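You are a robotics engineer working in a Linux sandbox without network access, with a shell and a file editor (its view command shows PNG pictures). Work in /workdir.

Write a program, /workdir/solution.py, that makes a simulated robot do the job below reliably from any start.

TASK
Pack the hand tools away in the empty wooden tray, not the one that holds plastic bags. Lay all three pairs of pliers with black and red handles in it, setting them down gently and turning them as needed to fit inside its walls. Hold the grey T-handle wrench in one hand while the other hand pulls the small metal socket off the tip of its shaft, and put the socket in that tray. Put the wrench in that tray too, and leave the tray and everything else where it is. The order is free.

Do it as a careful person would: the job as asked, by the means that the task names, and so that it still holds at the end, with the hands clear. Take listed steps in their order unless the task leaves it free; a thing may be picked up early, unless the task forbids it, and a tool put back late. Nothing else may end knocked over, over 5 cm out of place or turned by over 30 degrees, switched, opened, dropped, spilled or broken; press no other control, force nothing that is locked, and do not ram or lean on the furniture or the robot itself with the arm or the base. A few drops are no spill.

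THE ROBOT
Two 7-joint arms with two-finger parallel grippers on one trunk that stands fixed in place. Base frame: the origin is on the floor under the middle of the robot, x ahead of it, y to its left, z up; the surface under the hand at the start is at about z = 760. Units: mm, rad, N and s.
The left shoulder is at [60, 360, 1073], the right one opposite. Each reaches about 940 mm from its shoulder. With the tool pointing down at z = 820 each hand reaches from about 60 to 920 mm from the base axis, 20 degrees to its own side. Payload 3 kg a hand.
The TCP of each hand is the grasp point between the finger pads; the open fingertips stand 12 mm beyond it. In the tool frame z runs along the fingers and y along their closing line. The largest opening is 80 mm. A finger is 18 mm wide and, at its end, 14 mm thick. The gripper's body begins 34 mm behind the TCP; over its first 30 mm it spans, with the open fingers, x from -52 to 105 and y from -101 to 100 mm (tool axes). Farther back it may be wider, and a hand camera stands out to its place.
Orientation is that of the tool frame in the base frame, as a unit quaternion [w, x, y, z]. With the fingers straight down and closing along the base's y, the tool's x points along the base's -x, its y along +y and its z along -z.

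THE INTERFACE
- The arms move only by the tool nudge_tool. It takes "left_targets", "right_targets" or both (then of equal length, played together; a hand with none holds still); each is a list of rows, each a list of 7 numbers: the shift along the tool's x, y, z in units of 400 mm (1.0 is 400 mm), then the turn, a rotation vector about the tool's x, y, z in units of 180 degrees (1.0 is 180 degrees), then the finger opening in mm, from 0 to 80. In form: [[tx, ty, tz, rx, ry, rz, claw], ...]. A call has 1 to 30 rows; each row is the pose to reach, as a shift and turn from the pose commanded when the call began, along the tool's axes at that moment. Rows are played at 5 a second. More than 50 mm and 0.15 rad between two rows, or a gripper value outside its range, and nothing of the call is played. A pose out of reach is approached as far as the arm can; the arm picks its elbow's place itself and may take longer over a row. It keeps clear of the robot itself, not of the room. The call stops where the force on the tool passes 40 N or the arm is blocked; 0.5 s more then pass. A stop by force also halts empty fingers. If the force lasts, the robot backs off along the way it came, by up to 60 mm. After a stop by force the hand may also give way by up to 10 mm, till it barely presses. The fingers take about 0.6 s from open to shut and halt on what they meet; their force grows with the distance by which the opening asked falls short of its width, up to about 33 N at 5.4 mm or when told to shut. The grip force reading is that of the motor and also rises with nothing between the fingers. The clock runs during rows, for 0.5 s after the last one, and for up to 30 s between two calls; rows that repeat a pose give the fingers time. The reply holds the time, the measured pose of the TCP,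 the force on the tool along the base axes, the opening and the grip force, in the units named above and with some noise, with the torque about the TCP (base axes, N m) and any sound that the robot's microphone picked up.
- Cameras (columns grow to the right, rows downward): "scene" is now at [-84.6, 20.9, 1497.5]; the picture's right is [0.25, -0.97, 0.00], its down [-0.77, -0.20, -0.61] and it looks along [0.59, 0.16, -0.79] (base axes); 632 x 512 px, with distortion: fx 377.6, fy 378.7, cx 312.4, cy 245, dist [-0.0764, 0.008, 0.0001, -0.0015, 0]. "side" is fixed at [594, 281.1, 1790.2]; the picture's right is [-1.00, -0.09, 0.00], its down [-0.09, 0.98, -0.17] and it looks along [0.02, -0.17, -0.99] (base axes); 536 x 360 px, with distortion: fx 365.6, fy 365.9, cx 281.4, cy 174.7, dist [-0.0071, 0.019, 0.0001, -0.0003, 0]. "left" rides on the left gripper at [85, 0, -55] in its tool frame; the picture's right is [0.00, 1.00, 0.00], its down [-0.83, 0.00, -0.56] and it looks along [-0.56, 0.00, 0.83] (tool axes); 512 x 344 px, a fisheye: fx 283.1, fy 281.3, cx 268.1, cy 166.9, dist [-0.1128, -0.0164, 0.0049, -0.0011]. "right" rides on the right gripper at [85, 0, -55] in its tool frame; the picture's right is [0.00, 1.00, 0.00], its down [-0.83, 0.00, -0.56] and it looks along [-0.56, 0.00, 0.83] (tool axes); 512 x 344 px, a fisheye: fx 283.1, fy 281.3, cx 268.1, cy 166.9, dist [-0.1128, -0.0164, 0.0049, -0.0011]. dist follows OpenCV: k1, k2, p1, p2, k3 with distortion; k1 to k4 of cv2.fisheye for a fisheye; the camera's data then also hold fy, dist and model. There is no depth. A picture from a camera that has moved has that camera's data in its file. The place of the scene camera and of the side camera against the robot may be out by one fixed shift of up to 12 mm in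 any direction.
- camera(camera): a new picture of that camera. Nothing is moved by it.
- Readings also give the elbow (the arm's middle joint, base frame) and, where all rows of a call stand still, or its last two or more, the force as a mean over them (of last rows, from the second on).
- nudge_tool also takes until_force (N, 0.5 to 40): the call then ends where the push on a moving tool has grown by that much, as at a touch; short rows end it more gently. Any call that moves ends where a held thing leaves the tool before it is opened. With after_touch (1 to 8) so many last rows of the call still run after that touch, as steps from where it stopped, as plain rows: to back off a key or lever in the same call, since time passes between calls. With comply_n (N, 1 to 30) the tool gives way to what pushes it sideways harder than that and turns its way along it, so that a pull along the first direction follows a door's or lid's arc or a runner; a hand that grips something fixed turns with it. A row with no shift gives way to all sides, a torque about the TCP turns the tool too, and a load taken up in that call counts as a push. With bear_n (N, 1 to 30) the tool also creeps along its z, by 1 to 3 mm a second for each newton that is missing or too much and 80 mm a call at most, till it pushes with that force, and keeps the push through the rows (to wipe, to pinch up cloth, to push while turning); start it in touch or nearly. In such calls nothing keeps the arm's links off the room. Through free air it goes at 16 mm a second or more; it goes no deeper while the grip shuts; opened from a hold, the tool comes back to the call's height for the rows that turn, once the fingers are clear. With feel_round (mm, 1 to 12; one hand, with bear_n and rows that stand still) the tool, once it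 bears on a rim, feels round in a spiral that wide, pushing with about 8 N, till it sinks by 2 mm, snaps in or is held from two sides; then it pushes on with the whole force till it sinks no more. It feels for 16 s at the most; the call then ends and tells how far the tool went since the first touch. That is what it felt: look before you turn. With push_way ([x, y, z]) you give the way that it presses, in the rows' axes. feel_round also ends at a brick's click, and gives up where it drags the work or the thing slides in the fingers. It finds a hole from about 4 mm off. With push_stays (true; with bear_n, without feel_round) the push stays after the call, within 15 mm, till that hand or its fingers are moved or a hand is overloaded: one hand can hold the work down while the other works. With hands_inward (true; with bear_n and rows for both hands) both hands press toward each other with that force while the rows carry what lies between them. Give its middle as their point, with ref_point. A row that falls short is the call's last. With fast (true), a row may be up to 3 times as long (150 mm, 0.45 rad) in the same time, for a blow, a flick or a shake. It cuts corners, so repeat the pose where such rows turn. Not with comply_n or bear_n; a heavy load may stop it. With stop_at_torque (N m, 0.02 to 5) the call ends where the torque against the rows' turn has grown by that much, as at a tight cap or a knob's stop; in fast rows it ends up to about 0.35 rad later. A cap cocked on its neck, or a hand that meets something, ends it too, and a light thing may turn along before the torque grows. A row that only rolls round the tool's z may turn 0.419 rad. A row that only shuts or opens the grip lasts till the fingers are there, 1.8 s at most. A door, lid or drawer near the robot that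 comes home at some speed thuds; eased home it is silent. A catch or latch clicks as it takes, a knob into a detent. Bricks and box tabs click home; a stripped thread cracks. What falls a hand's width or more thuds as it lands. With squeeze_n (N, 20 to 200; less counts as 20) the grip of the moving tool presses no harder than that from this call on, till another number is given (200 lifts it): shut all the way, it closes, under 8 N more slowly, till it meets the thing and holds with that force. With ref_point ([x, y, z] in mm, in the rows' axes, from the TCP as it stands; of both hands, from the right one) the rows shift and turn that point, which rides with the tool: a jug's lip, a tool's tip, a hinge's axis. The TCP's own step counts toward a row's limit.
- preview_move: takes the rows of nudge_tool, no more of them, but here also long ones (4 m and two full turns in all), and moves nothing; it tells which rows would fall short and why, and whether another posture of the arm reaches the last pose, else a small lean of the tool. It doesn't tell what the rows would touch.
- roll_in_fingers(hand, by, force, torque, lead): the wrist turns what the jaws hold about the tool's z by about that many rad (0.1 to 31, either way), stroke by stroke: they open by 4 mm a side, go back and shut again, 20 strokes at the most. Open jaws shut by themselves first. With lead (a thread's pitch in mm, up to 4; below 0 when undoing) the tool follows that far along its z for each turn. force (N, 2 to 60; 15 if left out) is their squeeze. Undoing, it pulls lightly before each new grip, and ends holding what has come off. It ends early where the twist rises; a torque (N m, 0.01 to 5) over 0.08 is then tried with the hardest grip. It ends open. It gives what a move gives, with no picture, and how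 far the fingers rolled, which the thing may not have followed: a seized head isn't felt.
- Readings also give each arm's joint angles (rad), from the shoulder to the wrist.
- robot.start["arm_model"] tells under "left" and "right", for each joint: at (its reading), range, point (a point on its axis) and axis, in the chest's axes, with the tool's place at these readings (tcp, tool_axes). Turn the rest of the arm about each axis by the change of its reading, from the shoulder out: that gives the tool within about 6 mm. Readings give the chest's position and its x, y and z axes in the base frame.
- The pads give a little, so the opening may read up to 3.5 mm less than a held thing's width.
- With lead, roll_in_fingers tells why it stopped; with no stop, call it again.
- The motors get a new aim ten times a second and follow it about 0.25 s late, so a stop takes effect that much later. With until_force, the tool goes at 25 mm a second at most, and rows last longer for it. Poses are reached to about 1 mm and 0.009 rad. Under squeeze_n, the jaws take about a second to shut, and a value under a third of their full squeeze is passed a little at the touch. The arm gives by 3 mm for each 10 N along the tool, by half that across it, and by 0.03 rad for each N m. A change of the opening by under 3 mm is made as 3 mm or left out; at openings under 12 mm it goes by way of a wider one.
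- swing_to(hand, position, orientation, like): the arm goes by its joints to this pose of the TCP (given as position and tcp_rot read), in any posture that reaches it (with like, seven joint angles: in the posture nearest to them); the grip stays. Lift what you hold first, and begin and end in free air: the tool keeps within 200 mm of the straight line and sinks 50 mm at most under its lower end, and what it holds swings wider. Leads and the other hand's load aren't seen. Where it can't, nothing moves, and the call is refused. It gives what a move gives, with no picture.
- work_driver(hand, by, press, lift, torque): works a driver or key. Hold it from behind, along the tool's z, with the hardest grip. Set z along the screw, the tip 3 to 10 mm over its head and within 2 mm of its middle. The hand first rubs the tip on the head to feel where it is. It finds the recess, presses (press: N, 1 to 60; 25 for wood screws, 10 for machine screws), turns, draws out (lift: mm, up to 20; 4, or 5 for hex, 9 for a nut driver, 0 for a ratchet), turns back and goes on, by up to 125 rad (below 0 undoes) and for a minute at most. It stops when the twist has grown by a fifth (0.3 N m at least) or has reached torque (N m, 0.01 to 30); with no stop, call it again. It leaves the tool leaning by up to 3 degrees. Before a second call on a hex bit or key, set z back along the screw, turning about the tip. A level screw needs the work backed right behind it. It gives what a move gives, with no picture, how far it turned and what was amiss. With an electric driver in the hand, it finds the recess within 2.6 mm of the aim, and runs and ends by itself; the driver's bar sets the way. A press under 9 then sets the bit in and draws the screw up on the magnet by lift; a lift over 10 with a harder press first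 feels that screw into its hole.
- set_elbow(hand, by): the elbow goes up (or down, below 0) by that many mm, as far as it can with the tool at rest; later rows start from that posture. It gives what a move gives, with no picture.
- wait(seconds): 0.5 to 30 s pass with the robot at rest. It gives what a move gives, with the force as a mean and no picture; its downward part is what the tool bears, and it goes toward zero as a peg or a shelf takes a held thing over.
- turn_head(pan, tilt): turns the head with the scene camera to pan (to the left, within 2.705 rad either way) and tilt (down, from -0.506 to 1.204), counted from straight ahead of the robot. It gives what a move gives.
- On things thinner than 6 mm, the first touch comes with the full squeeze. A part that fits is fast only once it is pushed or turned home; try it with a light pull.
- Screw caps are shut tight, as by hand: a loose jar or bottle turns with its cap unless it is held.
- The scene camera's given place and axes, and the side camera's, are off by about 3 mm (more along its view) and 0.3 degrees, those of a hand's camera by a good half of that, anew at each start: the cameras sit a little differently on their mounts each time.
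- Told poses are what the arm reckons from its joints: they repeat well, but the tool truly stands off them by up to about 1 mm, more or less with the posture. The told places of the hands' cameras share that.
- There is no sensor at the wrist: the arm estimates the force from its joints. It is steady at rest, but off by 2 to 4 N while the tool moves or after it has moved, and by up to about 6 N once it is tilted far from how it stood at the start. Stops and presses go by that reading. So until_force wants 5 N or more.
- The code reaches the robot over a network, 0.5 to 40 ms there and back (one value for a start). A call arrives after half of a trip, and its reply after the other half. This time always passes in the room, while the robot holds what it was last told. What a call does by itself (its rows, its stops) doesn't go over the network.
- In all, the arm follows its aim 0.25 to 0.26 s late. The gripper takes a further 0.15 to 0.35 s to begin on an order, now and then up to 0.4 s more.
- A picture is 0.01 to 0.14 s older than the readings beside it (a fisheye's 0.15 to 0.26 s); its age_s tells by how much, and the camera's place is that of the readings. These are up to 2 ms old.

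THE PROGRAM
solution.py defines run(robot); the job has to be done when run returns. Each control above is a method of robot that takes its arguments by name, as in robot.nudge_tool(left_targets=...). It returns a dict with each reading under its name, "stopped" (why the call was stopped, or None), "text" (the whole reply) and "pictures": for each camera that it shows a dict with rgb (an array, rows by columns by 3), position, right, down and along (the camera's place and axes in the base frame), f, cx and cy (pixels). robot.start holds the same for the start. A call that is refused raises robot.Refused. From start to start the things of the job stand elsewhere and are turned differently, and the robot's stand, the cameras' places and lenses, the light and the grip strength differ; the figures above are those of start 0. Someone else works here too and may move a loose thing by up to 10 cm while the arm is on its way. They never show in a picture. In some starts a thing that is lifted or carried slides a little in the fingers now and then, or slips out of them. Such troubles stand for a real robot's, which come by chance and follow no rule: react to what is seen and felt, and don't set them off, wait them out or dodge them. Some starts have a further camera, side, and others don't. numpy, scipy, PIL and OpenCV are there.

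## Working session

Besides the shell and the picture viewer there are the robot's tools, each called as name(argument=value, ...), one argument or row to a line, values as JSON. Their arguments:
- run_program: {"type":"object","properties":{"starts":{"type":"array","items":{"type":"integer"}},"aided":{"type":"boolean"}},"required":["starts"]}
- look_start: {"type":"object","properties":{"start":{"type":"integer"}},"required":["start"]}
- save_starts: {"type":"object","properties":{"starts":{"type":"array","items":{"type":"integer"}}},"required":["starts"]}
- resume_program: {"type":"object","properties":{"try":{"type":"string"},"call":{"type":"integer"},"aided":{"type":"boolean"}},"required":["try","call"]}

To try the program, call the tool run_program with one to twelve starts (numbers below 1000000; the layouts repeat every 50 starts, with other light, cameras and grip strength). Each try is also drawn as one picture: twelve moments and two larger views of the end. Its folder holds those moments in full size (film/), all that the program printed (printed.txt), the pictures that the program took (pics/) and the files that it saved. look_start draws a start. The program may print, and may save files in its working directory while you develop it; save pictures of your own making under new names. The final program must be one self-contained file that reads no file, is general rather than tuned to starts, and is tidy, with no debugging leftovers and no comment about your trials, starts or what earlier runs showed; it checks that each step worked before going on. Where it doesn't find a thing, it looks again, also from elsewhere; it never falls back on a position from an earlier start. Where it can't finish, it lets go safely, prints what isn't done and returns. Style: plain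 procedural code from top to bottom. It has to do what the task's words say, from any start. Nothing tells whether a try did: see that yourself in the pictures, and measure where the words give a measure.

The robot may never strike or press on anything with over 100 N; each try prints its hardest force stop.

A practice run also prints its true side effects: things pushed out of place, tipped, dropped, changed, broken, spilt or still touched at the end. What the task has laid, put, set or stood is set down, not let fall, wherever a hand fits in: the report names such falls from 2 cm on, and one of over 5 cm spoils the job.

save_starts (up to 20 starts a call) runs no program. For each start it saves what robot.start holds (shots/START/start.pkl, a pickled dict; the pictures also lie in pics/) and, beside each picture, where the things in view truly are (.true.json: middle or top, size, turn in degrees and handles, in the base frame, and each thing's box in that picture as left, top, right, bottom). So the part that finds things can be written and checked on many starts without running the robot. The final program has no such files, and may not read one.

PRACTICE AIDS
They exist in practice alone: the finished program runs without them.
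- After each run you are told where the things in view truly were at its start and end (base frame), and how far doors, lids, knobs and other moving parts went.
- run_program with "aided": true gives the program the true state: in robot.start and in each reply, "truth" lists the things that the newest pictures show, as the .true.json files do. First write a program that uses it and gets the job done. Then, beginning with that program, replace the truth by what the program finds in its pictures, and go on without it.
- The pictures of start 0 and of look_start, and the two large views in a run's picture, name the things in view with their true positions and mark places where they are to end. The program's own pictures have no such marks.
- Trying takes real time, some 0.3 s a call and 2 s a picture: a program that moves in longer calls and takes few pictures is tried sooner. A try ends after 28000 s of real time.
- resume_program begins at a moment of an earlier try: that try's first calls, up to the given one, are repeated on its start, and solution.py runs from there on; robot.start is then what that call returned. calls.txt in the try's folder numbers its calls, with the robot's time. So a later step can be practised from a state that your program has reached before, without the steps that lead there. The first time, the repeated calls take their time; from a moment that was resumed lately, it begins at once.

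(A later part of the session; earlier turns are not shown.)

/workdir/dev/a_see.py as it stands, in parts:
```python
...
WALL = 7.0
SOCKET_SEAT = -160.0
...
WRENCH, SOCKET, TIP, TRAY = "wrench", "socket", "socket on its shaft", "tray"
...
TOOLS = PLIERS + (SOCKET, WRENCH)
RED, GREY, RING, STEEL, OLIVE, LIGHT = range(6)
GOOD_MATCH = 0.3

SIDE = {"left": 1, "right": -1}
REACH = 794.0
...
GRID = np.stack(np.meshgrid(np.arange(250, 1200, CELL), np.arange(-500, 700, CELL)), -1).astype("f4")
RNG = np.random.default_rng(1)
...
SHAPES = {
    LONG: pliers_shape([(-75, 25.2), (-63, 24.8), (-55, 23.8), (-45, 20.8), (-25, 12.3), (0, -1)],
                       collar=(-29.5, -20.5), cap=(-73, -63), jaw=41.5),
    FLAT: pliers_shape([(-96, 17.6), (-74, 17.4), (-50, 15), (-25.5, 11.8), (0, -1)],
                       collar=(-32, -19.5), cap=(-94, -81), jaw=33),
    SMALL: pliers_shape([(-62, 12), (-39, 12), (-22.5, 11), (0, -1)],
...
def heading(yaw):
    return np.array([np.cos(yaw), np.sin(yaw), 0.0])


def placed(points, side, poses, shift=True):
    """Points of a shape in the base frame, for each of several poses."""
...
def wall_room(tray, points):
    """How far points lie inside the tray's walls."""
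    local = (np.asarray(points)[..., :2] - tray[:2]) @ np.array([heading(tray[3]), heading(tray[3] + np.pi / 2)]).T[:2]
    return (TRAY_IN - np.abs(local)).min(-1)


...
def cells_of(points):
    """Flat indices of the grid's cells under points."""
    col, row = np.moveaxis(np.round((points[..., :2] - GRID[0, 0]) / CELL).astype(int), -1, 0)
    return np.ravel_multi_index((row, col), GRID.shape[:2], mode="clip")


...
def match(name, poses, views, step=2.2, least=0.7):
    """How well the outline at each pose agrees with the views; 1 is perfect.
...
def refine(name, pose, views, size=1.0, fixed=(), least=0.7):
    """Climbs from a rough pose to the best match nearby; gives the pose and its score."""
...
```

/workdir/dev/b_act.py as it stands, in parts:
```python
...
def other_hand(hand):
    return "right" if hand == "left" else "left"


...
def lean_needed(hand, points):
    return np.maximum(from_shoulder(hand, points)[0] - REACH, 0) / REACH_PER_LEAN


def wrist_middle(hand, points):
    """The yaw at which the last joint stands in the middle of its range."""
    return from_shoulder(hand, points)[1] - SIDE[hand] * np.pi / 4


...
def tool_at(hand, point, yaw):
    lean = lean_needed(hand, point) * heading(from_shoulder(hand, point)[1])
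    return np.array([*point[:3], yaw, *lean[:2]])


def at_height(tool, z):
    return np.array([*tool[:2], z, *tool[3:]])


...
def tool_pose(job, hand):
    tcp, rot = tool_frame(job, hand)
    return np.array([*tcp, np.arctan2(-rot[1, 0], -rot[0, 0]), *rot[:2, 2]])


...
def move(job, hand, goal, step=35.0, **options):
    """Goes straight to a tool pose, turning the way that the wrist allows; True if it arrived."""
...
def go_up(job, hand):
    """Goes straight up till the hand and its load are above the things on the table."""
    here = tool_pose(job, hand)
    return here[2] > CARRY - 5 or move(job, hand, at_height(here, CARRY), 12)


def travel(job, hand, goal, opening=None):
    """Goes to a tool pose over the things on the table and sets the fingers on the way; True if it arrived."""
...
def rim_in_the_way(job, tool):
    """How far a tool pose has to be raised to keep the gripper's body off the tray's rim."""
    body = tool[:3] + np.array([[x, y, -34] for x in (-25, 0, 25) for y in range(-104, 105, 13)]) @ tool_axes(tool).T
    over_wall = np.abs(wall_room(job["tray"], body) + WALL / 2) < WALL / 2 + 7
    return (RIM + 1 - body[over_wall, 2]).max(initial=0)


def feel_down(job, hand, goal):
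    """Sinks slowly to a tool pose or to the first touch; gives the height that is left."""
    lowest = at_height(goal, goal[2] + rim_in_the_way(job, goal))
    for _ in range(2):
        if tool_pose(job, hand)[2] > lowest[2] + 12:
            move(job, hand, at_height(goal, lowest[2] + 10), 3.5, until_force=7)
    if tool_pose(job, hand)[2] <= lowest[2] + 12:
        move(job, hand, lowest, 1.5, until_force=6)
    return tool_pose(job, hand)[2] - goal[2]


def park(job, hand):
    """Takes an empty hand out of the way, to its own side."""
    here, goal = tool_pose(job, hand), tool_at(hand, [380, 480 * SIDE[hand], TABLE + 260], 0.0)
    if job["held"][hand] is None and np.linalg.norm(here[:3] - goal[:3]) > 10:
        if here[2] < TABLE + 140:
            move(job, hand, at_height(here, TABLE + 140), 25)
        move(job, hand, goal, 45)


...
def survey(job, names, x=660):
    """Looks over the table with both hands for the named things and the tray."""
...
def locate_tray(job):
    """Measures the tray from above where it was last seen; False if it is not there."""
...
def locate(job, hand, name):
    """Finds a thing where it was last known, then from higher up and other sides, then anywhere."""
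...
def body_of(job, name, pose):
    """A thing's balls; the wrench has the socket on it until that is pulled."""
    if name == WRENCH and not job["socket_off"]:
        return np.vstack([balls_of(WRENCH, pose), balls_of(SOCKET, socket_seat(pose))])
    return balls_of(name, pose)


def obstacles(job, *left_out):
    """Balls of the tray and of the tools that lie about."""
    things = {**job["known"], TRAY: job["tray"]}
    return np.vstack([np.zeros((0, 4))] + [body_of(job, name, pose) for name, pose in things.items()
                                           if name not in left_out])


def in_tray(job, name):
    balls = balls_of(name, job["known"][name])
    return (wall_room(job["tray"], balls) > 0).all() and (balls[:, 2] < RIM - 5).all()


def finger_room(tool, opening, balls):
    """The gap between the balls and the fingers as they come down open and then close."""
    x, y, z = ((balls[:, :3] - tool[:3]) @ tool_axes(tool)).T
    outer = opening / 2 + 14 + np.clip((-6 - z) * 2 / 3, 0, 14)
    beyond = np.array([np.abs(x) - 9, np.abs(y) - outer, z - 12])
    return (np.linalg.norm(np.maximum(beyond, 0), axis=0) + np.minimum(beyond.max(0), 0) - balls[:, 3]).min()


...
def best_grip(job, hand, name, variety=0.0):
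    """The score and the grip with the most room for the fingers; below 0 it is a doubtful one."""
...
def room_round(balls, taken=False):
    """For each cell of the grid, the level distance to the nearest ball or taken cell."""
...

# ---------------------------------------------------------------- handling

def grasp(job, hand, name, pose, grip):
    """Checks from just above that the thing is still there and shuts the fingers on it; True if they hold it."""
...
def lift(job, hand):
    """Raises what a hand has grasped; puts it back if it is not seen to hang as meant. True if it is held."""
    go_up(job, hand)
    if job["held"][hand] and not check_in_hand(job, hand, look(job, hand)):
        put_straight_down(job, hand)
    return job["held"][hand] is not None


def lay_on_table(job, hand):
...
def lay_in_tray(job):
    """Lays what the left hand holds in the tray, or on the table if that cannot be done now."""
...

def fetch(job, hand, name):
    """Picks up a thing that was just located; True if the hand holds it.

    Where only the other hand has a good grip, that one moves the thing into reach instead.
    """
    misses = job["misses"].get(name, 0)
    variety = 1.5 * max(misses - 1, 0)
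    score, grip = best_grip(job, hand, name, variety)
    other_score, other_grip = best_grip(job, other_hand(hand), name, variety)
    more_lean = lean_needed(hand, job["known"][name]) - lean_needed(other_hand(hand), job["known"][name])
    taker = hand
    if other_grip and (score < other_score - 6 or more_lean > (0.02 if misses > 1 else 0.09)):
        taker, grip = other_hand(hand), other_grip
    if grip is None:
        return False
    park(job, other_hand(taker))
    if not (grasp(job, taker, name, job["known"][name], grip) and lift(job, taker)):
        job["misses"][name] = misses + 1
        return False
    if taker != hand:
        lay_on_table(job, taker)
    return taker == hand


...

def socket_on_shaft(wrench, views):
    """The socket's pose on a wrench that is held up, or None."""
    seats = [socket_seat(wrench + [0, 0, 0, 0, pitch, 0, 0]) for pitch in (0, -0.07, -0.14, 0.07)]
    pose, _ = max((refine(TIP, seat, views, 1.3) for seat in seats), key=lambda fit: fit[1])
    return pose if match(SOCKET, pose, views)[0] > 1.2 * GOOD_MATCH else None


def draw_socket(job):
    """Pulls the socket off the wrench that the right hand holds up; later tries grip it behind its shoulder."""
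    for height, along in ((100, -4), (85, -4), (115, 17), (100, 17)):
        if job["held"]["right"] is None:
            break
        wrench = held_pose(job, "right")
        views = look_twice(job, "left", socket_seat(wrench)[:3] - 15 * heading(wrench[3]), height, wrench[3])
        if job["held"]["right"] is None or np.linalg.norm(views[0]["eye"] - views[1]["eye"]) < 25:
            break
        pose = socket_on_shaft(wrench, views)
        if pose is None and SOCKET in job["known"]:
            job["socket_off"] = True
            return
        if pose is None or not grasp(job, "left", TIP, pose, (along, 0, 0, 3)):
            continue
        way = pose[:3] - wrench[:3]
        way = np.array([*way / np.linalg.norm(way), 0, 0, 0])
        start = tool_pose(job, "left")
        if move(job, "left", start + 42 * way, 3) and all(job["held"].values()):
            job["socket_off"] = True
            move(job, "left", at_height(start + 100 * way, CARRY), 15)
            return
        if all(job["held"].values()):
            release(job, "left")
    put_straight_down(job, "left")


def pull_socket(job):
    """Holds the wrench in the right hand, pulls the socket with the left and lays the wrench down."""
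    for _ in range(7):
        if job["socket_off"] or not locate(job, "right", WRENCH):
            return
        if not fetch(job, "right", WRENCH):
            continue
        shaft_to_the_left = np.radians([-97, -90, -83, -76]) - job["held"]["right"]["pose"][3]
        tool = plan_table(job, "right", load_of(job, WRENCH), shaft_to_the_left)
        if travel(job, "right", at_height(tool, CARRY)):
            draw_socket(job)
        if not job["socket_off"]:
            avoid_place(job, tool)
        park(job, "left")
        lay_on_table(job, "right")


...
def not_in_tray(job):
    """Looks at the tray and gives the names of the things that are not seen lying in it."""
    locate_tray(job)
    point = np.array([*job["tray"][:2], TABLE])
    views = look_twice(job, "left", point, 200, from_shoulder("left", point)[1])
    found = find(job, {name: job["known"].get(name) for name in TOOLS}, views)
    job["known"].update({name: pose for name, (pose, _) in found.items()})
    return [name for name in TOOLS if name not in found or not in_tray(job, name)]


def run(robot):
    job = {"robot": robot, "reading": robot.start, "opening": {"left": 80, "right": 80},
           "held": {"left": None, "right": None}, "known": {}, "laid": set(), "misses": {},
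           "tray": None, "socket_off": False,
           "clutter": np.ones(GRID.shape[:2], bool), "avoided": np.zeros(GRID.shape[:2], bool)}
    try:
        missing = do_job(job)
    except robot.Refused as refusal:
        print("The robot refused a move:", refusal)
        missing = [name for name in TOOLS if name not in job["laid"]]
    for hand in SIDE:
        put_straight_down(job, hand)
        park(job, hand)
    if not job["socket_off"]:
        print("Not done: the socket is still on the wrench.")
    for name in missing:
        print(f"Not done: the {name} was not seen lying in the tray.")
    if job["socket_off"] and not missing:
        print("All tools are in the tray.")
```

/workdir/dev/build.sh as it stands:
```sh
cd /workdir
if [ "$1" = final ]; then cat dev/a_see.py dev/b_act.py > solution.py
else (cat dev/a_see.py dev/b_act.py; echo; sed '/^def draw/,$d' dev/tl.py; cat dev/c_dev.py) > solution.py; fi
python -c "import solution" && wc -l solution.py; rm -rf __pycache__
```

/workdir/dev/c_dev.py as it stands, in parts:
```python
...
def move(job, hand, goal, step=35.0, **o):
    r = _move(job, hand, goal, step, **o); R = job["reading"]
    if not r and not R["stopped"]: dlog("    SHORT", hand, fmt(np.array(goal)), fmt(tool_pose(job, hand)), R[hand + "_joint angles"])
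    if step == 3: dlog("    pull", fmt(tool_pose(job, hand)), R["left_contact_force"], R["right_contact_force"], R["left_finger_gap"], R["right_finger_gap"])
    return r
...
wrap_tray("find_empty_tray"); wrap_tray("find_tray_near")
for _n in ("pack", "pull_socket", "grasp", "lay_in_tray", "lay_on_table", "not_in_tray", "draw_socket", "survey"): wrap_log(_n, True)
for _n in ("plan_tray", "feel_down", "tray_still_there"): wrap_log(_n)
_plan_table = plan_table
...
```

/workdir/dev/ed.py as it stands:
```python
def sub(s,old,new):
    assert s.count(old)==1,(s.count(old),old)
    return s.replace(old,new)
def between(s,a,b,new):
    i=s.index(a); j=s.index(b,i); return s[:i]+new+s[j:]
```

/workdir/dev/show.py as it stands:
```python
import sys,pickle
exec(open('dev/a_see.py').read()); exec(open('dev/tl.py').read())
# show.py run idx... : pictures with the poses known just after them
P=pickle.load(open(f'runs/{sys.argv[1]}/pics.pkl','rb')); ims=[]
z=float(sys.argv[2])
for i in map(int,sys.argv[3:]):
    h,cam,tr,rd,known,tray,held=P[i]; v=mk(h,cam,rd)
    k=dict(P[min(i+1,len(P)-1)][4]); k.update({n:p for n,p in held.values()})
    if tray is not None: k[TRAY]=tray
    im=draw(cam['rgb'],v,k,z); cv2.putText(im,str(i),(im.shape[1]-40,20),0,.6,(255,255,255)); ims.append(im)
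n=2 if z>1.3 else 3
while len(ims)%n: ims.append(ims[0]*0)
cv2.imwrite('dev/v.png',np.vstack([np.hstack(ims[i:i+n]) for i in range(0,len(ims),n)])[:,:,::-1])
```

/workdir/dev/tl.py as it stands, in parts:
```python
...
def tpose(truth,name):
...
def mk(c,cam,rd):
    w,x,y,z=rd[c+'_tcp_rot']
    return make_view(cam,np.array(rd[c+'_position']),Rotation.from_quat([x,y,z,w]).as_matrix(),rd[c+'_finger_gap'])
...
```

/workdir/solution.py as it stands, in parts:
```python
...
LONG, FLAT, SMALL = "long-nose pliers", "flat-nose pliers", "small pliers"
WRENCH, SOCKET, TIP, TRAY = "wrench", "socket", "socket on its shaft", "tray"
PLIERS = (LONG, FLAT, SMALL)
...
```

View /workdir/dev/v.png

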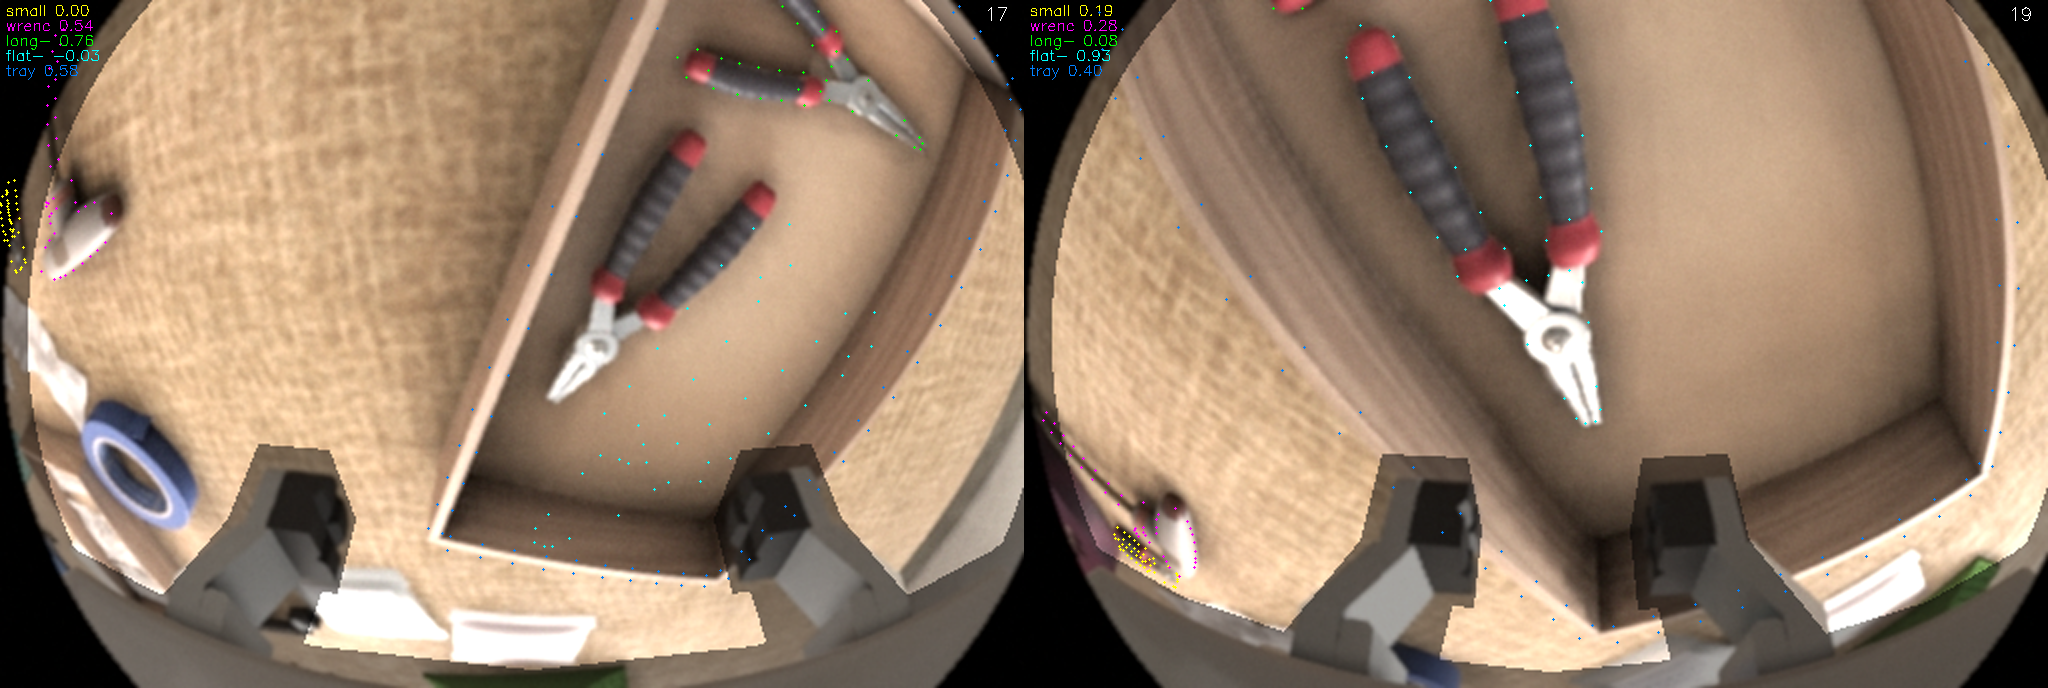

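```bash
cd /workdir
cat > dev/e1.py <<'E'
exec(open('dev/ed.py').read())
s=open('dev/b_act.py').read()
s=between(s,'def feel_down','def park','''def feel_down(job, hand, goal):
    """Sinks slowly to a tool pose, to the first touch or till its load is lost; gives the height that is left."""
    lowest, load = at_height(goal, goal[2] + rim_in_the_way(job, goal)), job["held"][hand]
    for _ in range(2):
        if tool_pose(job, hand)[2] > lowest[2] + 12 and job["held"][hand] is load:
            move(job, hand, at_height(goal, lowest[2] + 10), 3.5, until_force=7)
    if tool_pose(job, hand)[2] <= lowest[2] + 12 and job["held"][hand] is load:
        move(job, hand, lowest, 1.5, until_force=6)
    return tool_pose(job, hand)[2] - goal[2]


''')
s=sub(s,'''# ---------------------------------------------------------------- handling
''','''def way_out(job, name):
    """The level direction in which a thing gains the most room."""
    pose = job["known"][name]
    body = body_of(job, name, pose)
    room = room_round(obstacles(job, name), job["clutter"] & (wall_room(job["tray"], GRID) < -WALL))
    ways = np.array([heading(angle) for angle in np.radians(np.arange(0, 360, 15))])
    scores = 3 * RNG.normal(size=len(ways))
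    for distance in (8, 20, 35):
        gaps = room.take(cells_of(body[:, :3] + distance * ways[:, None])) - body[:, 3]
        scores += np.minimum(gaps, 20).min(1) + np.minimum(room.take(cells_of(pose[:3] + distance * ways)), 55)
    return ways[np.argmax(scores)]


# ---------------------------------------------------------------- handling
''')
s=between(s,'def fetch','def socket_on_shaft','''def slide_clear(job, hand, name):
    """Slides a thing that leaves no room for the fingers toward open ground, with the shut fingers pressed on it."""
    way, others = way_out(job, name), obstacles(job, name)
    point = job["known"][name][:3] + 4 * way + [0, 0, SHAPES[name]["rest"] + 7]
    tools = [tool_at(hand, point, wrist_middle(hand, point) + turn) for turn in np.linspace(-np.pi / 2, np.pi / 2, 13)]
    tool = max(tools, key=lambda tool: min(finger_room(tool, 0, others), 8) - 0.1 * abs(tool[3] - tools[6][3]))
    if travel(job, hand, at_height(tool, tool[2] + 50), 0) and feel_down(job, hand, tool) < 12:
        move(job, hand, tool_pose(job, hand) + [*35 * way, 0, 0, 0], 3, bear_n=7)
    go_up(job, hand)


def fetch(job, hand, name):
    """Picks up a thing that was just located; True if the hand holds it.

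    Where only the other hand has a good grip, that one moves the thing into reach instead.
    """
    misses = job["misses"].get(name, 0)
    variety = 1.5 * np.clip(misses - 1, 0, 3)
    score, grip = best_grip(job, hand, name, variety)
    other_score, other_grip = best_grip(job, other_hand(hand), name, variety)
    more_lean = lean_needed(hand, job["known"][name]) - lean_needed(other_hand(hand), job["known"][name])
    taker = hand
    if other_grip and (score < other_score - 6 or more_lean > (0.02 if misses > 1 else 0.09)):
        taker, score, grip = other_hand(hand), other_score, other_grip
    job["misses"][name] = misses + 1
    if grip is None:
        return False
    park(job, other_hand(taker))
    if misses % 2 == 0 and (score < 0 or misses >= 4):
        slide_clear(job, taker, name)
        return False
    if not (grasp(job, taker, name, job["known"][name], grip) and lift(job, taker)):
        return False
    job["misses"][name] = 0
    if taker != hand:
        lay_on_table(job, taker)
    return taker == hand


def pack(job, name):
    """Works on a loose thing till it has been set down in the tray and is seen lying there."""
    for _ in range(TRIES):
        if not locate(job, "left", name) or (name in job["laid"] and in_tray(job, name)):
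            return
        if fetch(job, "left", name):
            lay_in_tray(job)


''')
s=sub(s,'''    return pose if match(SOCKET, pose, views)[0] > 1.2 * GOOD_MATCH else None
''','''    at_the_tip = abs(np.linalg.norm(pose[:3] - wrench[:3]) + SOCKET_SEAT) < 15
    return pose if at_the_tip and match(SOCKET, pose, views)[0] > 1.2 * GOOD_MATCH else None
''')
s=sub(s,"    for _ in range(7):\n        if job[\"socket_off\"]","    for _ in range(TRIES):\n        if job[\"socket_off\"]")
s=sub(s,'''    return [name for name in TOOLS if name not in found or not in_tray(job, name)]''','''    return [name for name in TOOLS if not (name in found and name in job["laid"] and in_tray(job, name))]''')
s=sub(s,'"""Looks at the tray and gives the names of the things that are not seen lying in it."""','"""Looks at the tray and gives the names of the things that are not both set down and seen lying in it."""')
s=sub(s,'the {name} was not seen lying in the tray.','the {name} could not be set down and seen in the tray.')
open('dev/b_act.py','w').write(s)
a=open('dev/a_see.py').read()
a=sub(a,"GOOD_MATCH = 0.3\n","GOOD_MATCH = 0.3\nTRIES = 20\n")
open('dev/a_see.py','w').write(a)
c=open('dev/c_dev.py').read()
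c=sub(c,'"draw_socket", "survey")','"draw_socket", "survey", "slide_clear")')
c=sub(c,'("plan_tray", "feel_down",','("plan_tray", "way_out", "feel_down",')
open('dev/c_dev.py','w').write(c)
E
cat dev/ed.py; python dev/e1.py; sh dev/build.sh; awk '$2>=86 && $2<=93' runs/014_start17/calls.txt; grep -h 'fit socket \[[0-9]*, ' runs/01[0-4]*/log.txt | cut -c1-150 | head -70
```

```text
def sub(s,old,new):
    assert s.count(old)==1,(s.count(old),old)
    return s.replace(old,new)
def between(s,a,b,new):
    i=s.index(a); j=s.index(b,i); return s[:i]+new+s[j:]
1276 solution.py
52 86.1 s nudge_tool
53 87.6 s nudge_tool
54 88.3 s nudge_tool
55 90.3 s nudge_tool
56 90.3 s camera
57 91.8 s nudge_tool
58 91.8 s camera
 180.1     fit socket [34, 35] 0.95 [531 118 830.3|-60 -1 -2 0] -> [531 124 832.9|-61 -0 -2 0] err [-0.7 1.2 2.9] y-0 p-0 r-2 o0
 157.4     fit socket [31, 32] 0.94 [530 179 827.9|-60 -2 -0 0] -> [530 182 831.3|-61 -0 -0 0] err [1.2 1.5 2.3] y-1 p-0 r-0 o0
 291.6     fit socket [43, 44] 0.97 [640 144 828.2|-75 -1 -1 0] -> [639 147 832.0|-76 -2 -1 0] err [0.7 1.9 5.0] y-1 p-2 r-1 o0
 180.6     fit socket [31, 32] 0.89 [517 2 829.3|-45 -2 -2 0] -> [518 4 831.7|-46 -0 -2 0] err [-0.3 1.0 2.7] y-1 p-0 r-2 o0
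 184.7     fit socket [33, 34] 0.89 [517 2 828.8|-45 -2 -2 0] -> [518 4 832.2|-46 0 -2 0] err [0.2 0.7 3.2] y-1 p0 r-2 o0
 300.1     fit socket [46, 47] 0.89 [480 433 828.6|-75 -2 -1 0] -> [481 436 832.9|-76 -1 -1 0] err [0.7 2.0 3.9] y-1 p-1 r-1 o0
 174.3     fit socket [31, 32] 0.94 [638 193 828.4|-75 -2 -2 0] -> [638 193 831.0|-76 -3 -2 0] err [0.3 -1.2 2.0] y-1 p-3 r-2 o0
 342.8     fit socket [49, 50] 0.92 [603 127 818.8|-61 -5 -1 0] -> [599 131 824.5|-61 -6 -1 0] err [-1.3 2.2 6.5] y-1 p-6 r-1 o0
 323.9     fit socket [55, 56] 0.99 [597 51 841.1|-50 3 -1 0] -> [593 65 848.2|-50 -5 -1 0] err [-5.1 10.3 19.2] y1 p-5 r-1 o0
 328.1     fit socket [57, 58] 0.99 [597 52 840.8|-50 3 -1 0] -> [592 64 845.8|-51 -4 -1 0] err [-6.3 10.3 16.8] y0 p-4 r-1 o0
 331.7     fit socket [59, 60] 0.98 [597 52 840.7|-50 3 -1 0] -> [592 64 846.9|-51 -1 -1 0] err [-5.9 10.2 17.9] y-0 p-1 r-1 o0
 335.1     fit socket [61, 62] 0.98 [597 52 840.7|-50 3 -1 0] -> [592 65 848.4|-51 -1 -1 0] err [-6.4 11.3 19.4] y-0 p-1 r-1 o0
 377.6     fit socket [67, 68] 0.98 [596 42 839.5|-50 2 0 0] -> [592 51 841.7|-50 -2 0 0] err [-3.7 7.9 14.7] y0 p-2 r0 o0
 381.1     fit socket [69, 70] 0.78 [596 41 839.2|-50 2 0 0] -> [607 29 825.3|-49 -4 0 0] err [10.9 -14.2 -1.7] y1 p-4 r0 o0
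 384.5     fit socket [71, 72] 0.79 [596 41 839.2|-50 2 0 0] -> [606 30 826.4|-49 -6 0 0] err [10.0 -12.7 -0.6] y1 p-6 r0 o0
 388.3     fit socket [73, 74] 0.98 [596 41 839.2|-50 2 0 0] -> [590 53 844.3|-50 -1 0 0] err [-6.0 9.8 17.3] y0 p-1 r0 o0
 432.5     fit socket [79, 80] 0.98 [595 41 838.2|-50 2 0 0] -> [593 50 842.2|-49 -5 0 0] err [-3.9 6.9 12.2] y1 p-5 r0 o0
 435.8     fit socket [81, 82] 0.99 [596 41 839.0|-50 2 -0 0] -> [592 53 846.0|-50 -4 -0 0] err [-5.3 9.5 17.0] y0 p-4 r-0 o0
 439.2     fit socket [83, 84] 0.98 [596 41 838.9|-50 2 -0 0] -> [592 52 845.2|-50 -3 -0 0] err [-5.2 9.1 16.2] y0 p-3 r-0 o0
 442.6     fit socket [85, 86] 0.99 [596 41 838.9|-50 2 -0 0] -> [593 49 840.5|-49 -6 -0 0] err [-3.8 6.0 11.5] y1 p-6 r-0 o0
 487.9     fit socket [91, 92] 0.97 [588 42 835.0|-50 1 -1 0] -> [585 52 841.3|-50 -3 -1 0] err [-3.1 7.8 12.3] y1 p-3 r-1 o0
 491.4     fit socket [93, 94] 0.98 [588 42 835.3|-50 1 -1 0] -> [584 53 844.2|-50 -3 -1 0] err [-4.4 8.6 15.2] y1 p-3 r-1 o0
 494.8     fit socket [95, 96] 0.98 [588 42 835.3|-50 1 -1 0] -> [583 53 843.5|-50 -6 -1 0] err [-4.6 8.7 14.5] y1 p-6 r-1 o0
 498.2     fit socket [97, 98] 0.98 [588 42 835.3|-50 1 -1 0] -> [583 53 844.6|-50 -4 -1 0] err [-4.8 9.1 15.6] y1 p-4 r-1 o0
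 542.7     fit socket [103, 104] 0.98 [597 52 838.4|-50 2 -1 0] -> [593 60 840.7|-50 -3 -1 0] err [-3.8 7.4 12.7] y0 p-3 r-1 o0
 546.1     fit socket [105, 106] 1.00 [597 52 838.6|-50 2 -1 0] -> [590 62 844.0|-50 -5 -1 0] err [-6.6 9.2 16.0] y0 p-5 r-1 o0
 549.5     fit socket [107, 108] 0.77 [597 52 838.6|-50 2 -1 0] -> [604 45 832.7|-49 -10 -1 0] err [8.3 -7.8 4.7] y1 p-10 r-1 o0
 552.8     fit socket [109, 110] 0.97 [597 52 838.6|-50 2 -1 0] -> [589 64 847.2|-50 -0 -1 0] err [-7.9 10.5 20.2] y-0 p-0 r-1 o0
 595.6     fit socket [115, 116] 0.99 [596 50 841.9|-50 3 -0 0] -> [592 63 847.4|-49 -5 -0 0] err [-4.4 9.8 18.4] y1 p-5 r-0 o0
 599.3     fit socket [117, 118] 0.79 [596 50 842.0|-50 3 -0 0] -> [607 39 825.9|-50 -4 -0 0] err [9.7 -14.2 -3.1] y0 p-4 r-0 o0
 602.5     fit socket [119, 120] 0.96 [596 50 842.0|-50 3 -0 0] -> [594 59 840.2|-50 -2 -0 0] err [-2.5 5.9 11.2] y0 p-2 r-0 o0
 605.9     fit socket [121, 122] 1.00 [596 50 842.0|-50 3 -0 0] -> [591 61 846.6|-50 -7 -0 0] err [-5.5 8.1 18.6] y0 p-7 r-0 o0
 650.8     fit socket [127, 128] 0.97 [588 42 833.4|-50 -0 -1 0] -> [584 56 848.2|-51 -1 -1 0] err [-6.0 11.1 19.2] y-0 p-1 r-1 o0
 654.4     fit socket [129, 130] 0.99 [588 42 833.6|-50 -0 -1 0] -> [583 53 844.5|-52 -2 -1 0] err [-6.6 8.4 15.5] y-1 p-2 r-1 o0
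 657.8     fit socket [131, 132] 0.96 [588 42 833.6|-50 -0 -1 0] -> [588 48 836.5|-50 -8 -1 0] err [-1.2 2.9 7.5] y1 p-8 r-1 o0
 661.3     fit socket [133, 134] 0.97 [588 42 833.6|-50 -0 -1 0] -> [585 51 841.0|-50 -11 -1 0] err [-3.5 6.3 12.0] y1 p-11 r-1 o0
 286.0     fit socket [43, 44] 0.95 [617 140 828.0|-70 -2 -1 0] -> [619 140 823.7|-71 -5 -1 0] err [0.9 0.2 2.7] y-0 p-5 r-1 o0
 285.5     fit socket [46, 47] 0.92 [599 136 836.8|-60 1 -1 0] -> [597 141 829.7|-61 -1 -1 0] err [-1.5 -0.9 -1.3] y-1 p-1 r-1 o0
 160.2     fit socket [31, 32] 0.94 [519 148 836.2|-60 1 -1 0] -> [523 150 832.0|-62 -2 -1 0] err [0.6 -1.1 3.0] y-1 p-2 r-1 o0
 159.6     fit socket [31, 32] 0.92 [578 108 823.0|-71 -4 -1 0] -> [575 112 832.6|-71 -1 -1 0] err [-2.0 0.4 3.6] y-0 p-1 r-1 o0
 162.1     fit socket [31, 32] 0.95 [551 127 820.1|-60 -5 -1 0] -> [550 133 831.3|-62 -1 -1 0] err [-1.0 2.4 2.3] y-1 p-1 r-1 o0
 160.6     fit socket [31, 32] 0.84 [561 34 839.2|-50 2 -4 0] -> [560 39 817.3|-52 -7 -4 0] err [-1.8 1.2 1.3] y-0 p-7 r-4 o0
 179.5     fit socket [31, 32] 0.92 [472 128 867.2|-83 5 -2 0] -> [475 129 854.7|-85 -1 -2 0] err [0.6 0.5 4.7] y-1 p-1 r-2 o0
 181.7     fit socket [33, 34] 0.92 [472 128 867.2|-83 5 -2 0] -> [474 131 853.2|-85 -4 -2 0] err [0.5 1.5 3.2] y-1 p-4 r-2 o0
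 215.8     fit socket [38, 39] 0.96 [533 145 854.6|-76 -1 -1 0] -> [533 151 854.1|-77 -0 -1 0] err [-0.5 2.9 4.1] y-0 p-0 r-1 o0
 171.8     fit socket [31, 32] 0.96 [550 65 862.4|-76 2 -1 0] -> [557 67 852.6|-77 -1 -1 0] err [1.5 0.8 1.6] y-0 p-1 r-1 o0
 291.3     fit socket [43, 44] 0.98 [661 54 851.6|-76 -0 -2 0] -> [665 56 845.3|-78 -1 -2 0] err [-1.6 -0.5 -3.7] y-0 p-1 r-2 o0
 182.4     fit socket [31, 32] 0.98 [640 57 864.9|-97 4 -1 0] -> [641 56 853.2|-98 -0 -1 0] err [0.2 -0.7 4.2] y-1 p-0 r-1 o0
 184.5     fit socket [31, 32] 0.97 [594 146 861.2|-76 2 -3 0] -> [599 151 855.1|-79 -3 -3 0] err [0.6 1.2 5.1] y-1 p-3 r-3 o0
 311.1     fit socket [43, 44] 0.94 [549 94 860.5|-76 1 -0 0] -> [552 97 851.2|-77 -2 -0 0] err [-1.1 1.0 0.2] y-1 p-2 r-0 o0
 298.7     fit socket [43, 44] 0.98 [594 95 855.5|-76 -0 -2 0] -> [595 97 851.0|-78 -2 -2 0] err [-0.3 -1.4 2.0] y-1 p-2 r-2 o0
 194.4     fit socket [35, 36] 0.82 [554 147 865.3|-76 4 -1 0] -> [554 149 851.6|-78 -0 -1 0] err [-0.5 2.8 2.6] y-1 p-0 r-1 o0
 196.6     fit socket [37, 38] 0.82 [554 146 865.8|-76 4 -1 0] -> [554 144 848.8|-78 -2 -1 0] err [-0.1 -1.9 -0.2] y-1 p-2 r-1 o0
 199.0     fit socket [39, 40] 0.80 [554 147 865.7|-76 4 -1 0] -> [554 145 849.4|-78 -0 -1 0] err [0.1 -0.3 0.4] y-1 p-0 r-1 o0
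 201.2     fit socket [41, 42] 0.81 [555 146 865.7|-76 4 -1 0] -> [554 144 848.1|-78 -1 -1 0] err [0.1 -1.8 -0.9] y-1 p-1 r-1 o0
 269.7     fit socket [51, 52] 0.62 [523 301 858.2|-83 2 -0 0] -> [521 297 841.6|-82 -4 -0 0] err [-2.9 -1.5 -6.4] y2 p-4 r-0 o0
 271.9     fit socket [53, 54] 0.62 [524 301 858.4|-83 2 -0 0] -> [519 298 848.4|-81 -4 -0 0] err [-4.8 -1.1 0.4] y3 p-4 r-0 o0
 286.6     fit socket [56, 57] 0.63 [524 301 858.6|-83 2 -0 0] -> [520 303 851.8|-84 0 -0 0] err [-0.7 3.6 1.8] y-1 p0 r-0 o0
 288.8     fit socket [58, 59] 0.66 [524 301 858.6|-83 2 -0 0] -> [520 293 840.9|-83 -9 -0 0] err [-1.2 -6.3 -9.1] y0 p-9 r-0 o0
 335.9     fit socket [64, 65] 0.99 [682 39 866.1|-97 3 -1 0] -> [681 37 848.0|-99 -0 -1 0] err [-1.0 0.3 -3.0] y-1 p-0 r-1 o0
 235.2     fit socket [43, 44] 0.96 [670 198 864.3|-83 3 -2 0] -> [674 203 857.8|-84 -0 -2 0] err [1.0 1.8 4.8] y-0 p-0 r-2 o0
 277.9     fit socket [50, 51] 0.96 [629 190 863.3|-97 2 0 0] -> [632 192 854.1|-98 -1 0 0] err [0.3 1.0 3.1] y0 p-1 r0 o0
 294.1     fit socket [53, 54] 0.96 [629 190 863.0|-97 2 0 0] -> [634 190 839.2|-98 -7 0 0] err [0.5 -0.1 2.2] y-0 p-7 r0 o0
 205.8     fit socket [35, 36] 0.97 [554 115 864.4|-76 3 -0 0] -> [554 118 851.1|-77 -2 -0 0] err [1.6 2.8 0.1] y-1 p-2 r-0 o0
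 224.8     fit socket [38, 39] 0.47 [555 116 864.5|-76 3 -1 0] -> [559 107 851.7|-79 -0 -1 0] err [11.4 -37.6 82.7] y-2 p-0 r-1 o0
 238.6     fit socket [41, 42] 0.76 [555 116 864.2|-76 3 -1 0] -> [567 74 852.7|-79 -0 -1 0] err [19.3 -70.9 83.7] y-2 p-0 r-1 o0
 248.4     fit socket [44, 45] 0.78 [555 114 856.3|-76 2 -1 0] -> [565 70 845.0|-77 -2 -1 0] err [17.5 -75.1 76.0] y0 p-2 r-1 o0
 485.5     fit socket [69, 70] 1.00 [613 39 894.6|-76 14 -0 0] -> [616 41 893.8|-77 13 -0 0] err [1.1 2.0 -2.2] y0 p13 r-0 o0
 505.3     fit socket [72, 73] 0.69 [614 39 895.4|-76 14 -0 0] -> [625 -2 882.2|-76 12 -0 0] err [31.3 -44.6 113.2] y33 p12 r-0 o0
 509.7     fit socket [74, 75] 0.80 [614 39 895.4|-76 14 -0 0] -> [629 -2 884.7|-78 15 -0 0] err [34.7 -45.2 115.7] y31 p15 r-0 o0
```

```bash
cd /workdir; cat dev/retest.py; cat dev/tl.py; python dev/show.py 014_start14 1.5 35 36 51 52; cp dev/v.png dev/v1.png; python dev/show.py 014_start18 1.5 35 36 38 39
```

```text
# offline re-run of perception on recorded pairs: retest.py GLOB what
import sys,pickle,glob
exec(open('dev/a_see.py').read()); exec(open('dev/tl.py').read())
def pairs(P):
    i=0
    while i<len(P)-1:
        a,b=P[i],P[i+1]
        if a[0]==b[0] and abs(a[3][a[0]+'_position'][2]-b[3][a[0]+'_position'][2])<3 and b[3]['time_s']-a[3]['time_s']<2.6 and a[0] not in a[6]:
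            yield i,a,b; i+=1
        i+=1
for f in sorted(glob.glob(sys.argv[1]+'/pics.pkl')):
    P=pickle.load(open(f,'rb'))[:70]; out=[]
    clutter=cv2.imread(f.replace('pics.pkl','clutter.png'),0)[::-1]>0
    for i,a,b in pairs(P):
        tr=a[2]+b[2]; z=a[3][a[0]+'_position'][2]; V=[mk(x[0],x[1],x[3]) for x in (a,b)]; t=tpose(tr,TRAY)
        if sys.argv[2]=='tray' and t is not None and abs(z-990)<4:
            for k in range(2):
                last=t+np.array([*(RNG.uniform(-70,70,2)*k),0,k*RNG.uniform(-.5,.5),0,0,0])
                r=find_tray_near(last,V); out.append('%d:%s'%(i,None if r is None else '%.2f/%.0f'%(match(TRAY,r,V,least=.8)[0],np.linalg.norm(r[:2]-t[:2]))))
        if sys.argv[2]=='tip' and 'right' in a[6] and a[0]=='left':
            w=a[6]['right'][1]; seats=[np.array([*placed([[SOCKET_SEAT,0,0]],0,w+[0,0,0,0,pp,0,0])[0,0],*w[3:]]) for pp in (0,-.07,-.14,.07)]
            p,s=max((refine(TIP,q,V,1.3) for q in seats),key=lambda f:f[1]); out.append('%d: %.2f %.2f %s'%(i,s,match(SOCKET,p,V)[0],err(p,tpose(tr,TIP))))
        if sys.argv[2]=='sock' and a[5] is not None and not a[6]:
            t=a[5] if t is None else t
            inside=wall_room(t,GRID); og=(inside>-30)|~(cv2.dilate(clutter.astype('u1'),np.ones((5,5)))>0)
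            GOOD_MATCH=.3; r=find_things({n:a[4].get(n) for n in TOOLS if n!=SOCKET},V,t,og); W=V
            for n,(p,s) in r.items(): W=[hide(v,n,p,1.5) for v in W]
            GOOD_MATCH=0; k=find_socket(None,W,t,og); p=tpose(tr,SOCKET)
            if k is not None:
                d=99 if p is None else np.linalg.norm(k[0][:2]-p[:2])
                out.append('%d:%s%d'%(i,'T' if d<12 else 'n' if d<30 else 'F',k[1]*100)+('(%.0f)'%d if d<30 else '@%.0f,%.0f'%tuple(k[0][:2]) if k[1]>.38 else ''))
    print(f[5:16],*out)
TN={LONG:'long-nose pliers',FLAT:'flat-nose pliers',SMALL:'small end pliers',WRENCH:'t-handle wrench',SOCKET:'nut socket',TIP:'nut socket',TRAY:'large wooden tray'}
def tpose(truth,name):
    T={t['name']:t for t in truth if 'centre' in t}; n=TN[name]
    if n not in T: return None
    t=T[n]; yaw=np.radians(t['yaw'])
    if name in PLIERS:
        if n+' handle' not in T: return None
        h=T[n+' handle']; o=np.radians(h['now'])
        return np.array([*h['pivot'],yaw-o/2*np.sign(-h['axis'][2]),np.radians(t['tilt']),0,o])
    yaw+=np.pi/2; p=np.array(t['centre'])
    if name==WRENCH: p=p+48*np.array([np.cos(yaw),np.sin(yaw),0.03])
    if name==TRAY: p[2]=RIM
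    return np.array([*p,yaw,0,0,0])
def mk(c,cam,rd):
    w,x,y,z=rd[c+'_tcp_rot']
    return make_view(cam,np.array(rd[c+'_position']),Rotation.from_quat([x,y,z,w]).as_matrix(),rd[c+'_finger_gap'])
def err(p,t):
    if t is None: return 'no truth'
    d=p-t; d[3]=(d[3]+np.pi)%(2*np.pi)-np.pi
    return '[%.1f %.1f %.1f] y%.0f p%.0f r%.0f o%.0f'%(*d[:3],*np.degrees([d[3],p[4],p[5],d[6]]))
def draw(rgb,view,found,z=2):
    im=cv2.resize(np.clip(rgb*1.3*(0.5+0.5*view['clear'][...,None]),0,255).astype('u1'),None,fx=z,fy=z,interpolation=cv2.INTER_CUBIC)
    for i,(n,p) in enumerate(found.items()):
        pr=SHAPES[n]['probes']; c=placed(pr[:,:3],pr[:,8],p)[0]; d=placed(pr[:,3:6],pr[:,8],p,False)[0]
        o=np.cross(view['eye']-c,-d); o/=np.linalg.norm(o,axis=1,keepdims=True)
        u,v=project(view,c+o*pr[:,6:7]); col={LONG:(0,255,0),FLAT:(0,255,255),SMALL:(255,255,0),WRENCH:(255,0,255),SOCKET:(255,255,255),TIP:(255,255,255),TRAY:(0,128,255)}[n]
        for a,b in zip(u,v): cv2.circle(im,(int((a+.5)*z),int((b+.5)*z)),1,col,-1)
        cv2.putText(im,'%s %.2f'%(n[:5],match(n,p,[view])[0]),(5,15+15*i),0,.5,col)
    return im
```

View /workdir/dev/v1.png

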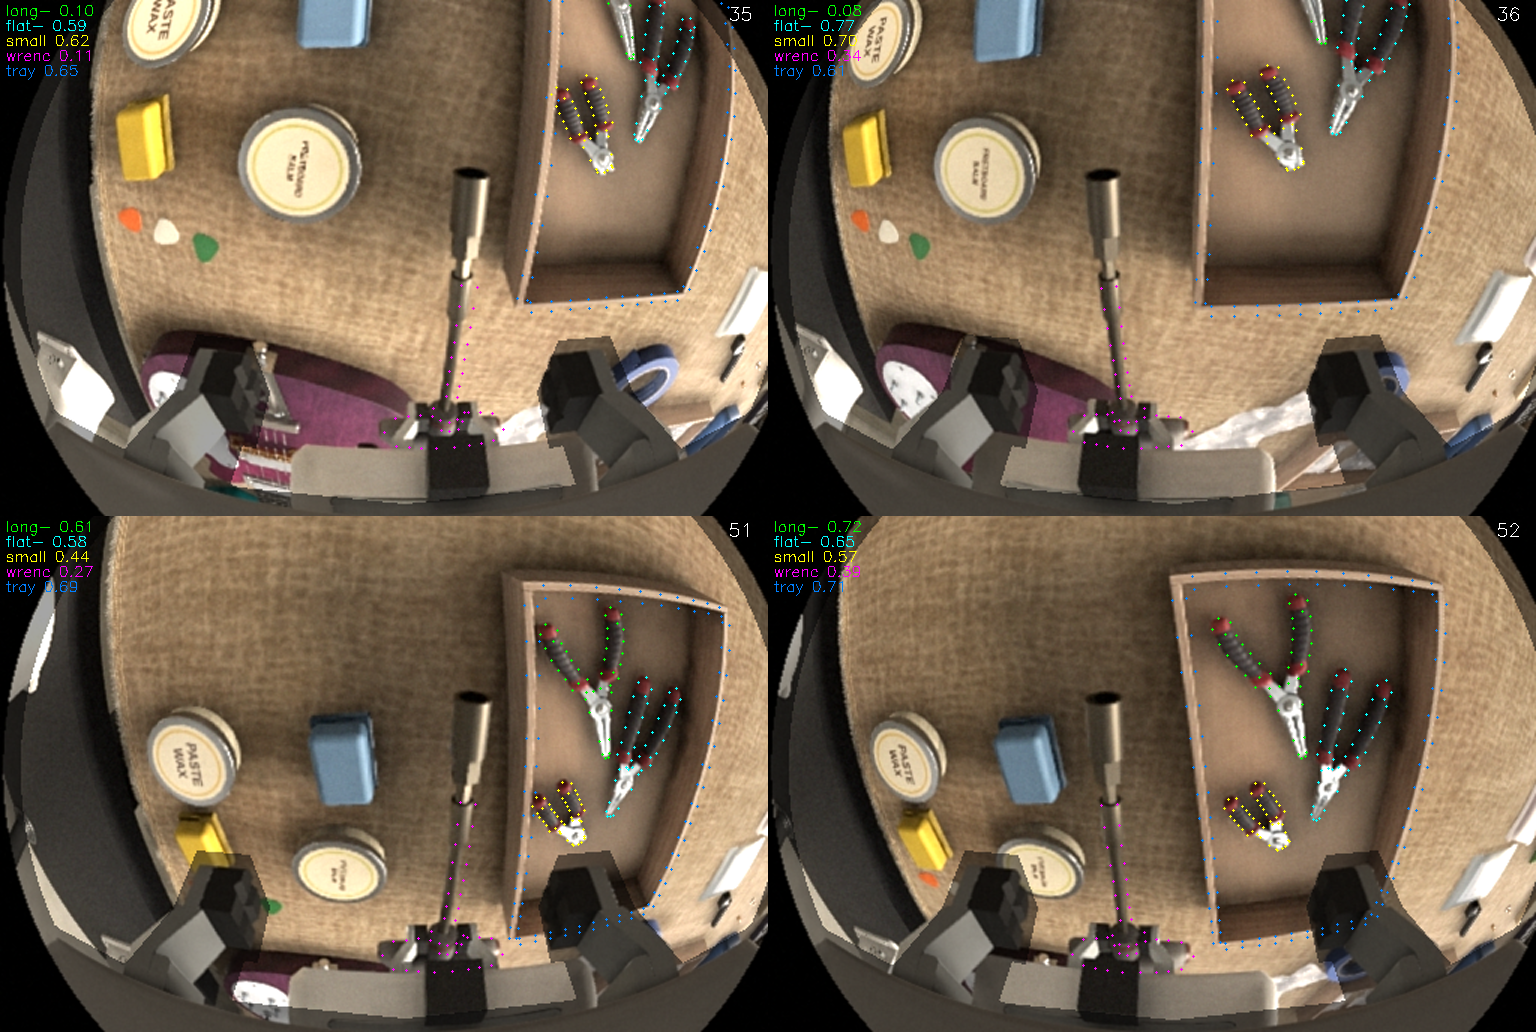

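```bash
cd /workdir; cat > dev/t4.py <<'E'
import sys,pickle,glob
exec(open('dev/a_see.py').read()); exec(open('dev/tl.py').read())
for f in sorted(glob.glob('runs/01[134]*/pics.pkl')):
    P=pickle.load(open(f,'rb')); out=[]; i=0
    while i<len(P)-1:
        a,b=P[i],P[i+1]
        if a[0]==b[0]=='left' and 'right' in a[6] and 'left' not in a[6] and 'right' in b[6] and abs(a[3]['left_position'][2]-b[3]['left_position'][2])<3 and b[3]['time_s']-a[3]['time_s']<2.6:
            V=[mk(x[0],x[1],x[3]) for x in (a,b)]; w=a[6]['right'][1]
            seats=[np.array([*placed([[SOCKET_SEAT,0,0]],0,w+[0,0,0,0,pp,0,0])[0,0],*w[3:]]) for pp in (0,-.07,-.14,.07)]
            F=[refine(TIP,q,V,1.3) for q in seats]
            off=lambda p: np.linalg.norm(p[:3]-w[:3])+SOCKET_SEAT
            p,s=max(F,key=lambda f:f[1]-0.02*abs(off(f[0])))
            t=tpose(a[2]+b[2],TIP)
            out.append('%d: %.2f %.2f d%.0f e%s'%(i,s,match(SOCKET,p,V)[0],off(p),'?' if t is None else (p[:3]-t[:3]).round().astype(int)))
            i+=1
        i+=1
    if len(out)<9 or 'start14' in f: print(f[5:16],' | '.join(out))
E
python dev/t4.py
```

```text
011_start11 49: 0.92 0.63 d5 e[-1  2  6]
011_start20 43: 0.95 0.65 d0 e[1 0 3]
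011_start22 46: 0.92 0.57 d6 e[-1 -1 -1]
011_start4/ 31: 0.94 0.74 d0 e[ 1 -1  3]
011_start5/ 31: 0.92 0.58 d4 e[-2  0  4]
011_start6/ 31: 0.95 0.68 d6 e[-1  2  2]
011_start8/ 31: 0.84 0.69 d5 e[-2  1  1]
013_start10 31: 0.92 0.27 d0 e[1 0 4] | 33: 0.92 0.39 d1 e[1 1 3]
013_start12 38: 0.96 0.61 d6 e[0 3 4]
013_start13 31: 0.96 0.65 d1 e[2 0 1]
013_start19 43: 0.98 0.76 d1 e[-1 -1 -5]
013_start3/ 31: 0.98 0.67 d1 e[0 2 4]
013_start40 31: 0.97 0.67 d3 e[1 0 2]
013_start41 43: 0.95 0.56 d3 e[-1  1  0]
013_start9/ 43: 0.98 0.62 d2 e[ 0 -2  1]
014_start14 35: 0.82 0.22 d2 e[0 3 2] | 37: 0.82 0.22 d-3 e[ 0 -2  0] | 39: 0.80 0.24 d-2 e[0 0 1] | 41: 0.81 0.28 d0 e[ 0  1 -1] | 51: 0.61 0.35 d-2 e[-3 -1 -6] | 53: 0.59 0.20 d1 e[-1  3  1] | 56: 0.65 0.23 d-1 e[-2  0 -4] | 58: 0.66 0.32 d-7 e[-1 -6 -9] | 64: 0.99 0.75 d-1 e[-1  1 -3]
014_start17 43: 0.96 0.64 d4 e[1 1 3] | 50: 0.96 0.63 d2 e[0 1 3] | 53: 0.96 0.61 d1 e[0 0 2]
014_start18 35: 0.97 0.63 d3 e[2 3 0] | 38: 0.47 -0.03 d-10 e[ 11 -38  83] | 41: 0.46 -0.04 d-9 e[ 11 -37  82] | 44: 0.46 -0.03 d-7 e[ 11 -37  79]
014_start21 69: 1.00 0.78 d-1 e[ 2 -1 -3] | 72: 0.47 -0.01 d-12 e[ 25 -12 115] | 74: 0.79 0.34 d-38 e[ 32 -41 123] | 76: 0.45 -0.10 d1 e[ 23  -2 124]
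```

```bash
cd /workdir; cat > dev/e2.py <<'E'
exec(open('dev/ed.py').read())
s=open('dev/b_act.py').read()
s=between(s,'    pose, _ = max((refine(TIP','def draw_socket','''    fits = [refine(TIP, seat, views, 1.3) for seat in seats]
    fits = [(pose, score - 0.02 * abs(np.linalg.norm(pose[:3] - wrench[:3]) + SOCKET_SEAT)) for pose, score in fits]
    pose, score = max(fits, key=lambda fit: fit[1])
    return pose if score + match(SOCKET, pose, views)[0] > 2 * GOOD_MATCH else None


''')
open('dev/b_act.py','w').write(s)
c=open('dev/c_dev.py').read()
c=sub(c,'    if step == 3: dlog','    if step == 3: dlog')
open('dev/c_dev.py','w').write(c)
E
python dev/e2.py; sh dev/build.sh
cat > dev/x_inpack.py <<'E'

# practice only: stop after the pliers that are in the tray have been re-laid
def do_job(job):
    survey(job, list(PLIERS) + [WRENCH]); locate_tray(job)
    pack(job, FLAT)
    return []
E
cat dev/x_inpack.py >> solution.py
```

```text
1277 solution.py
```

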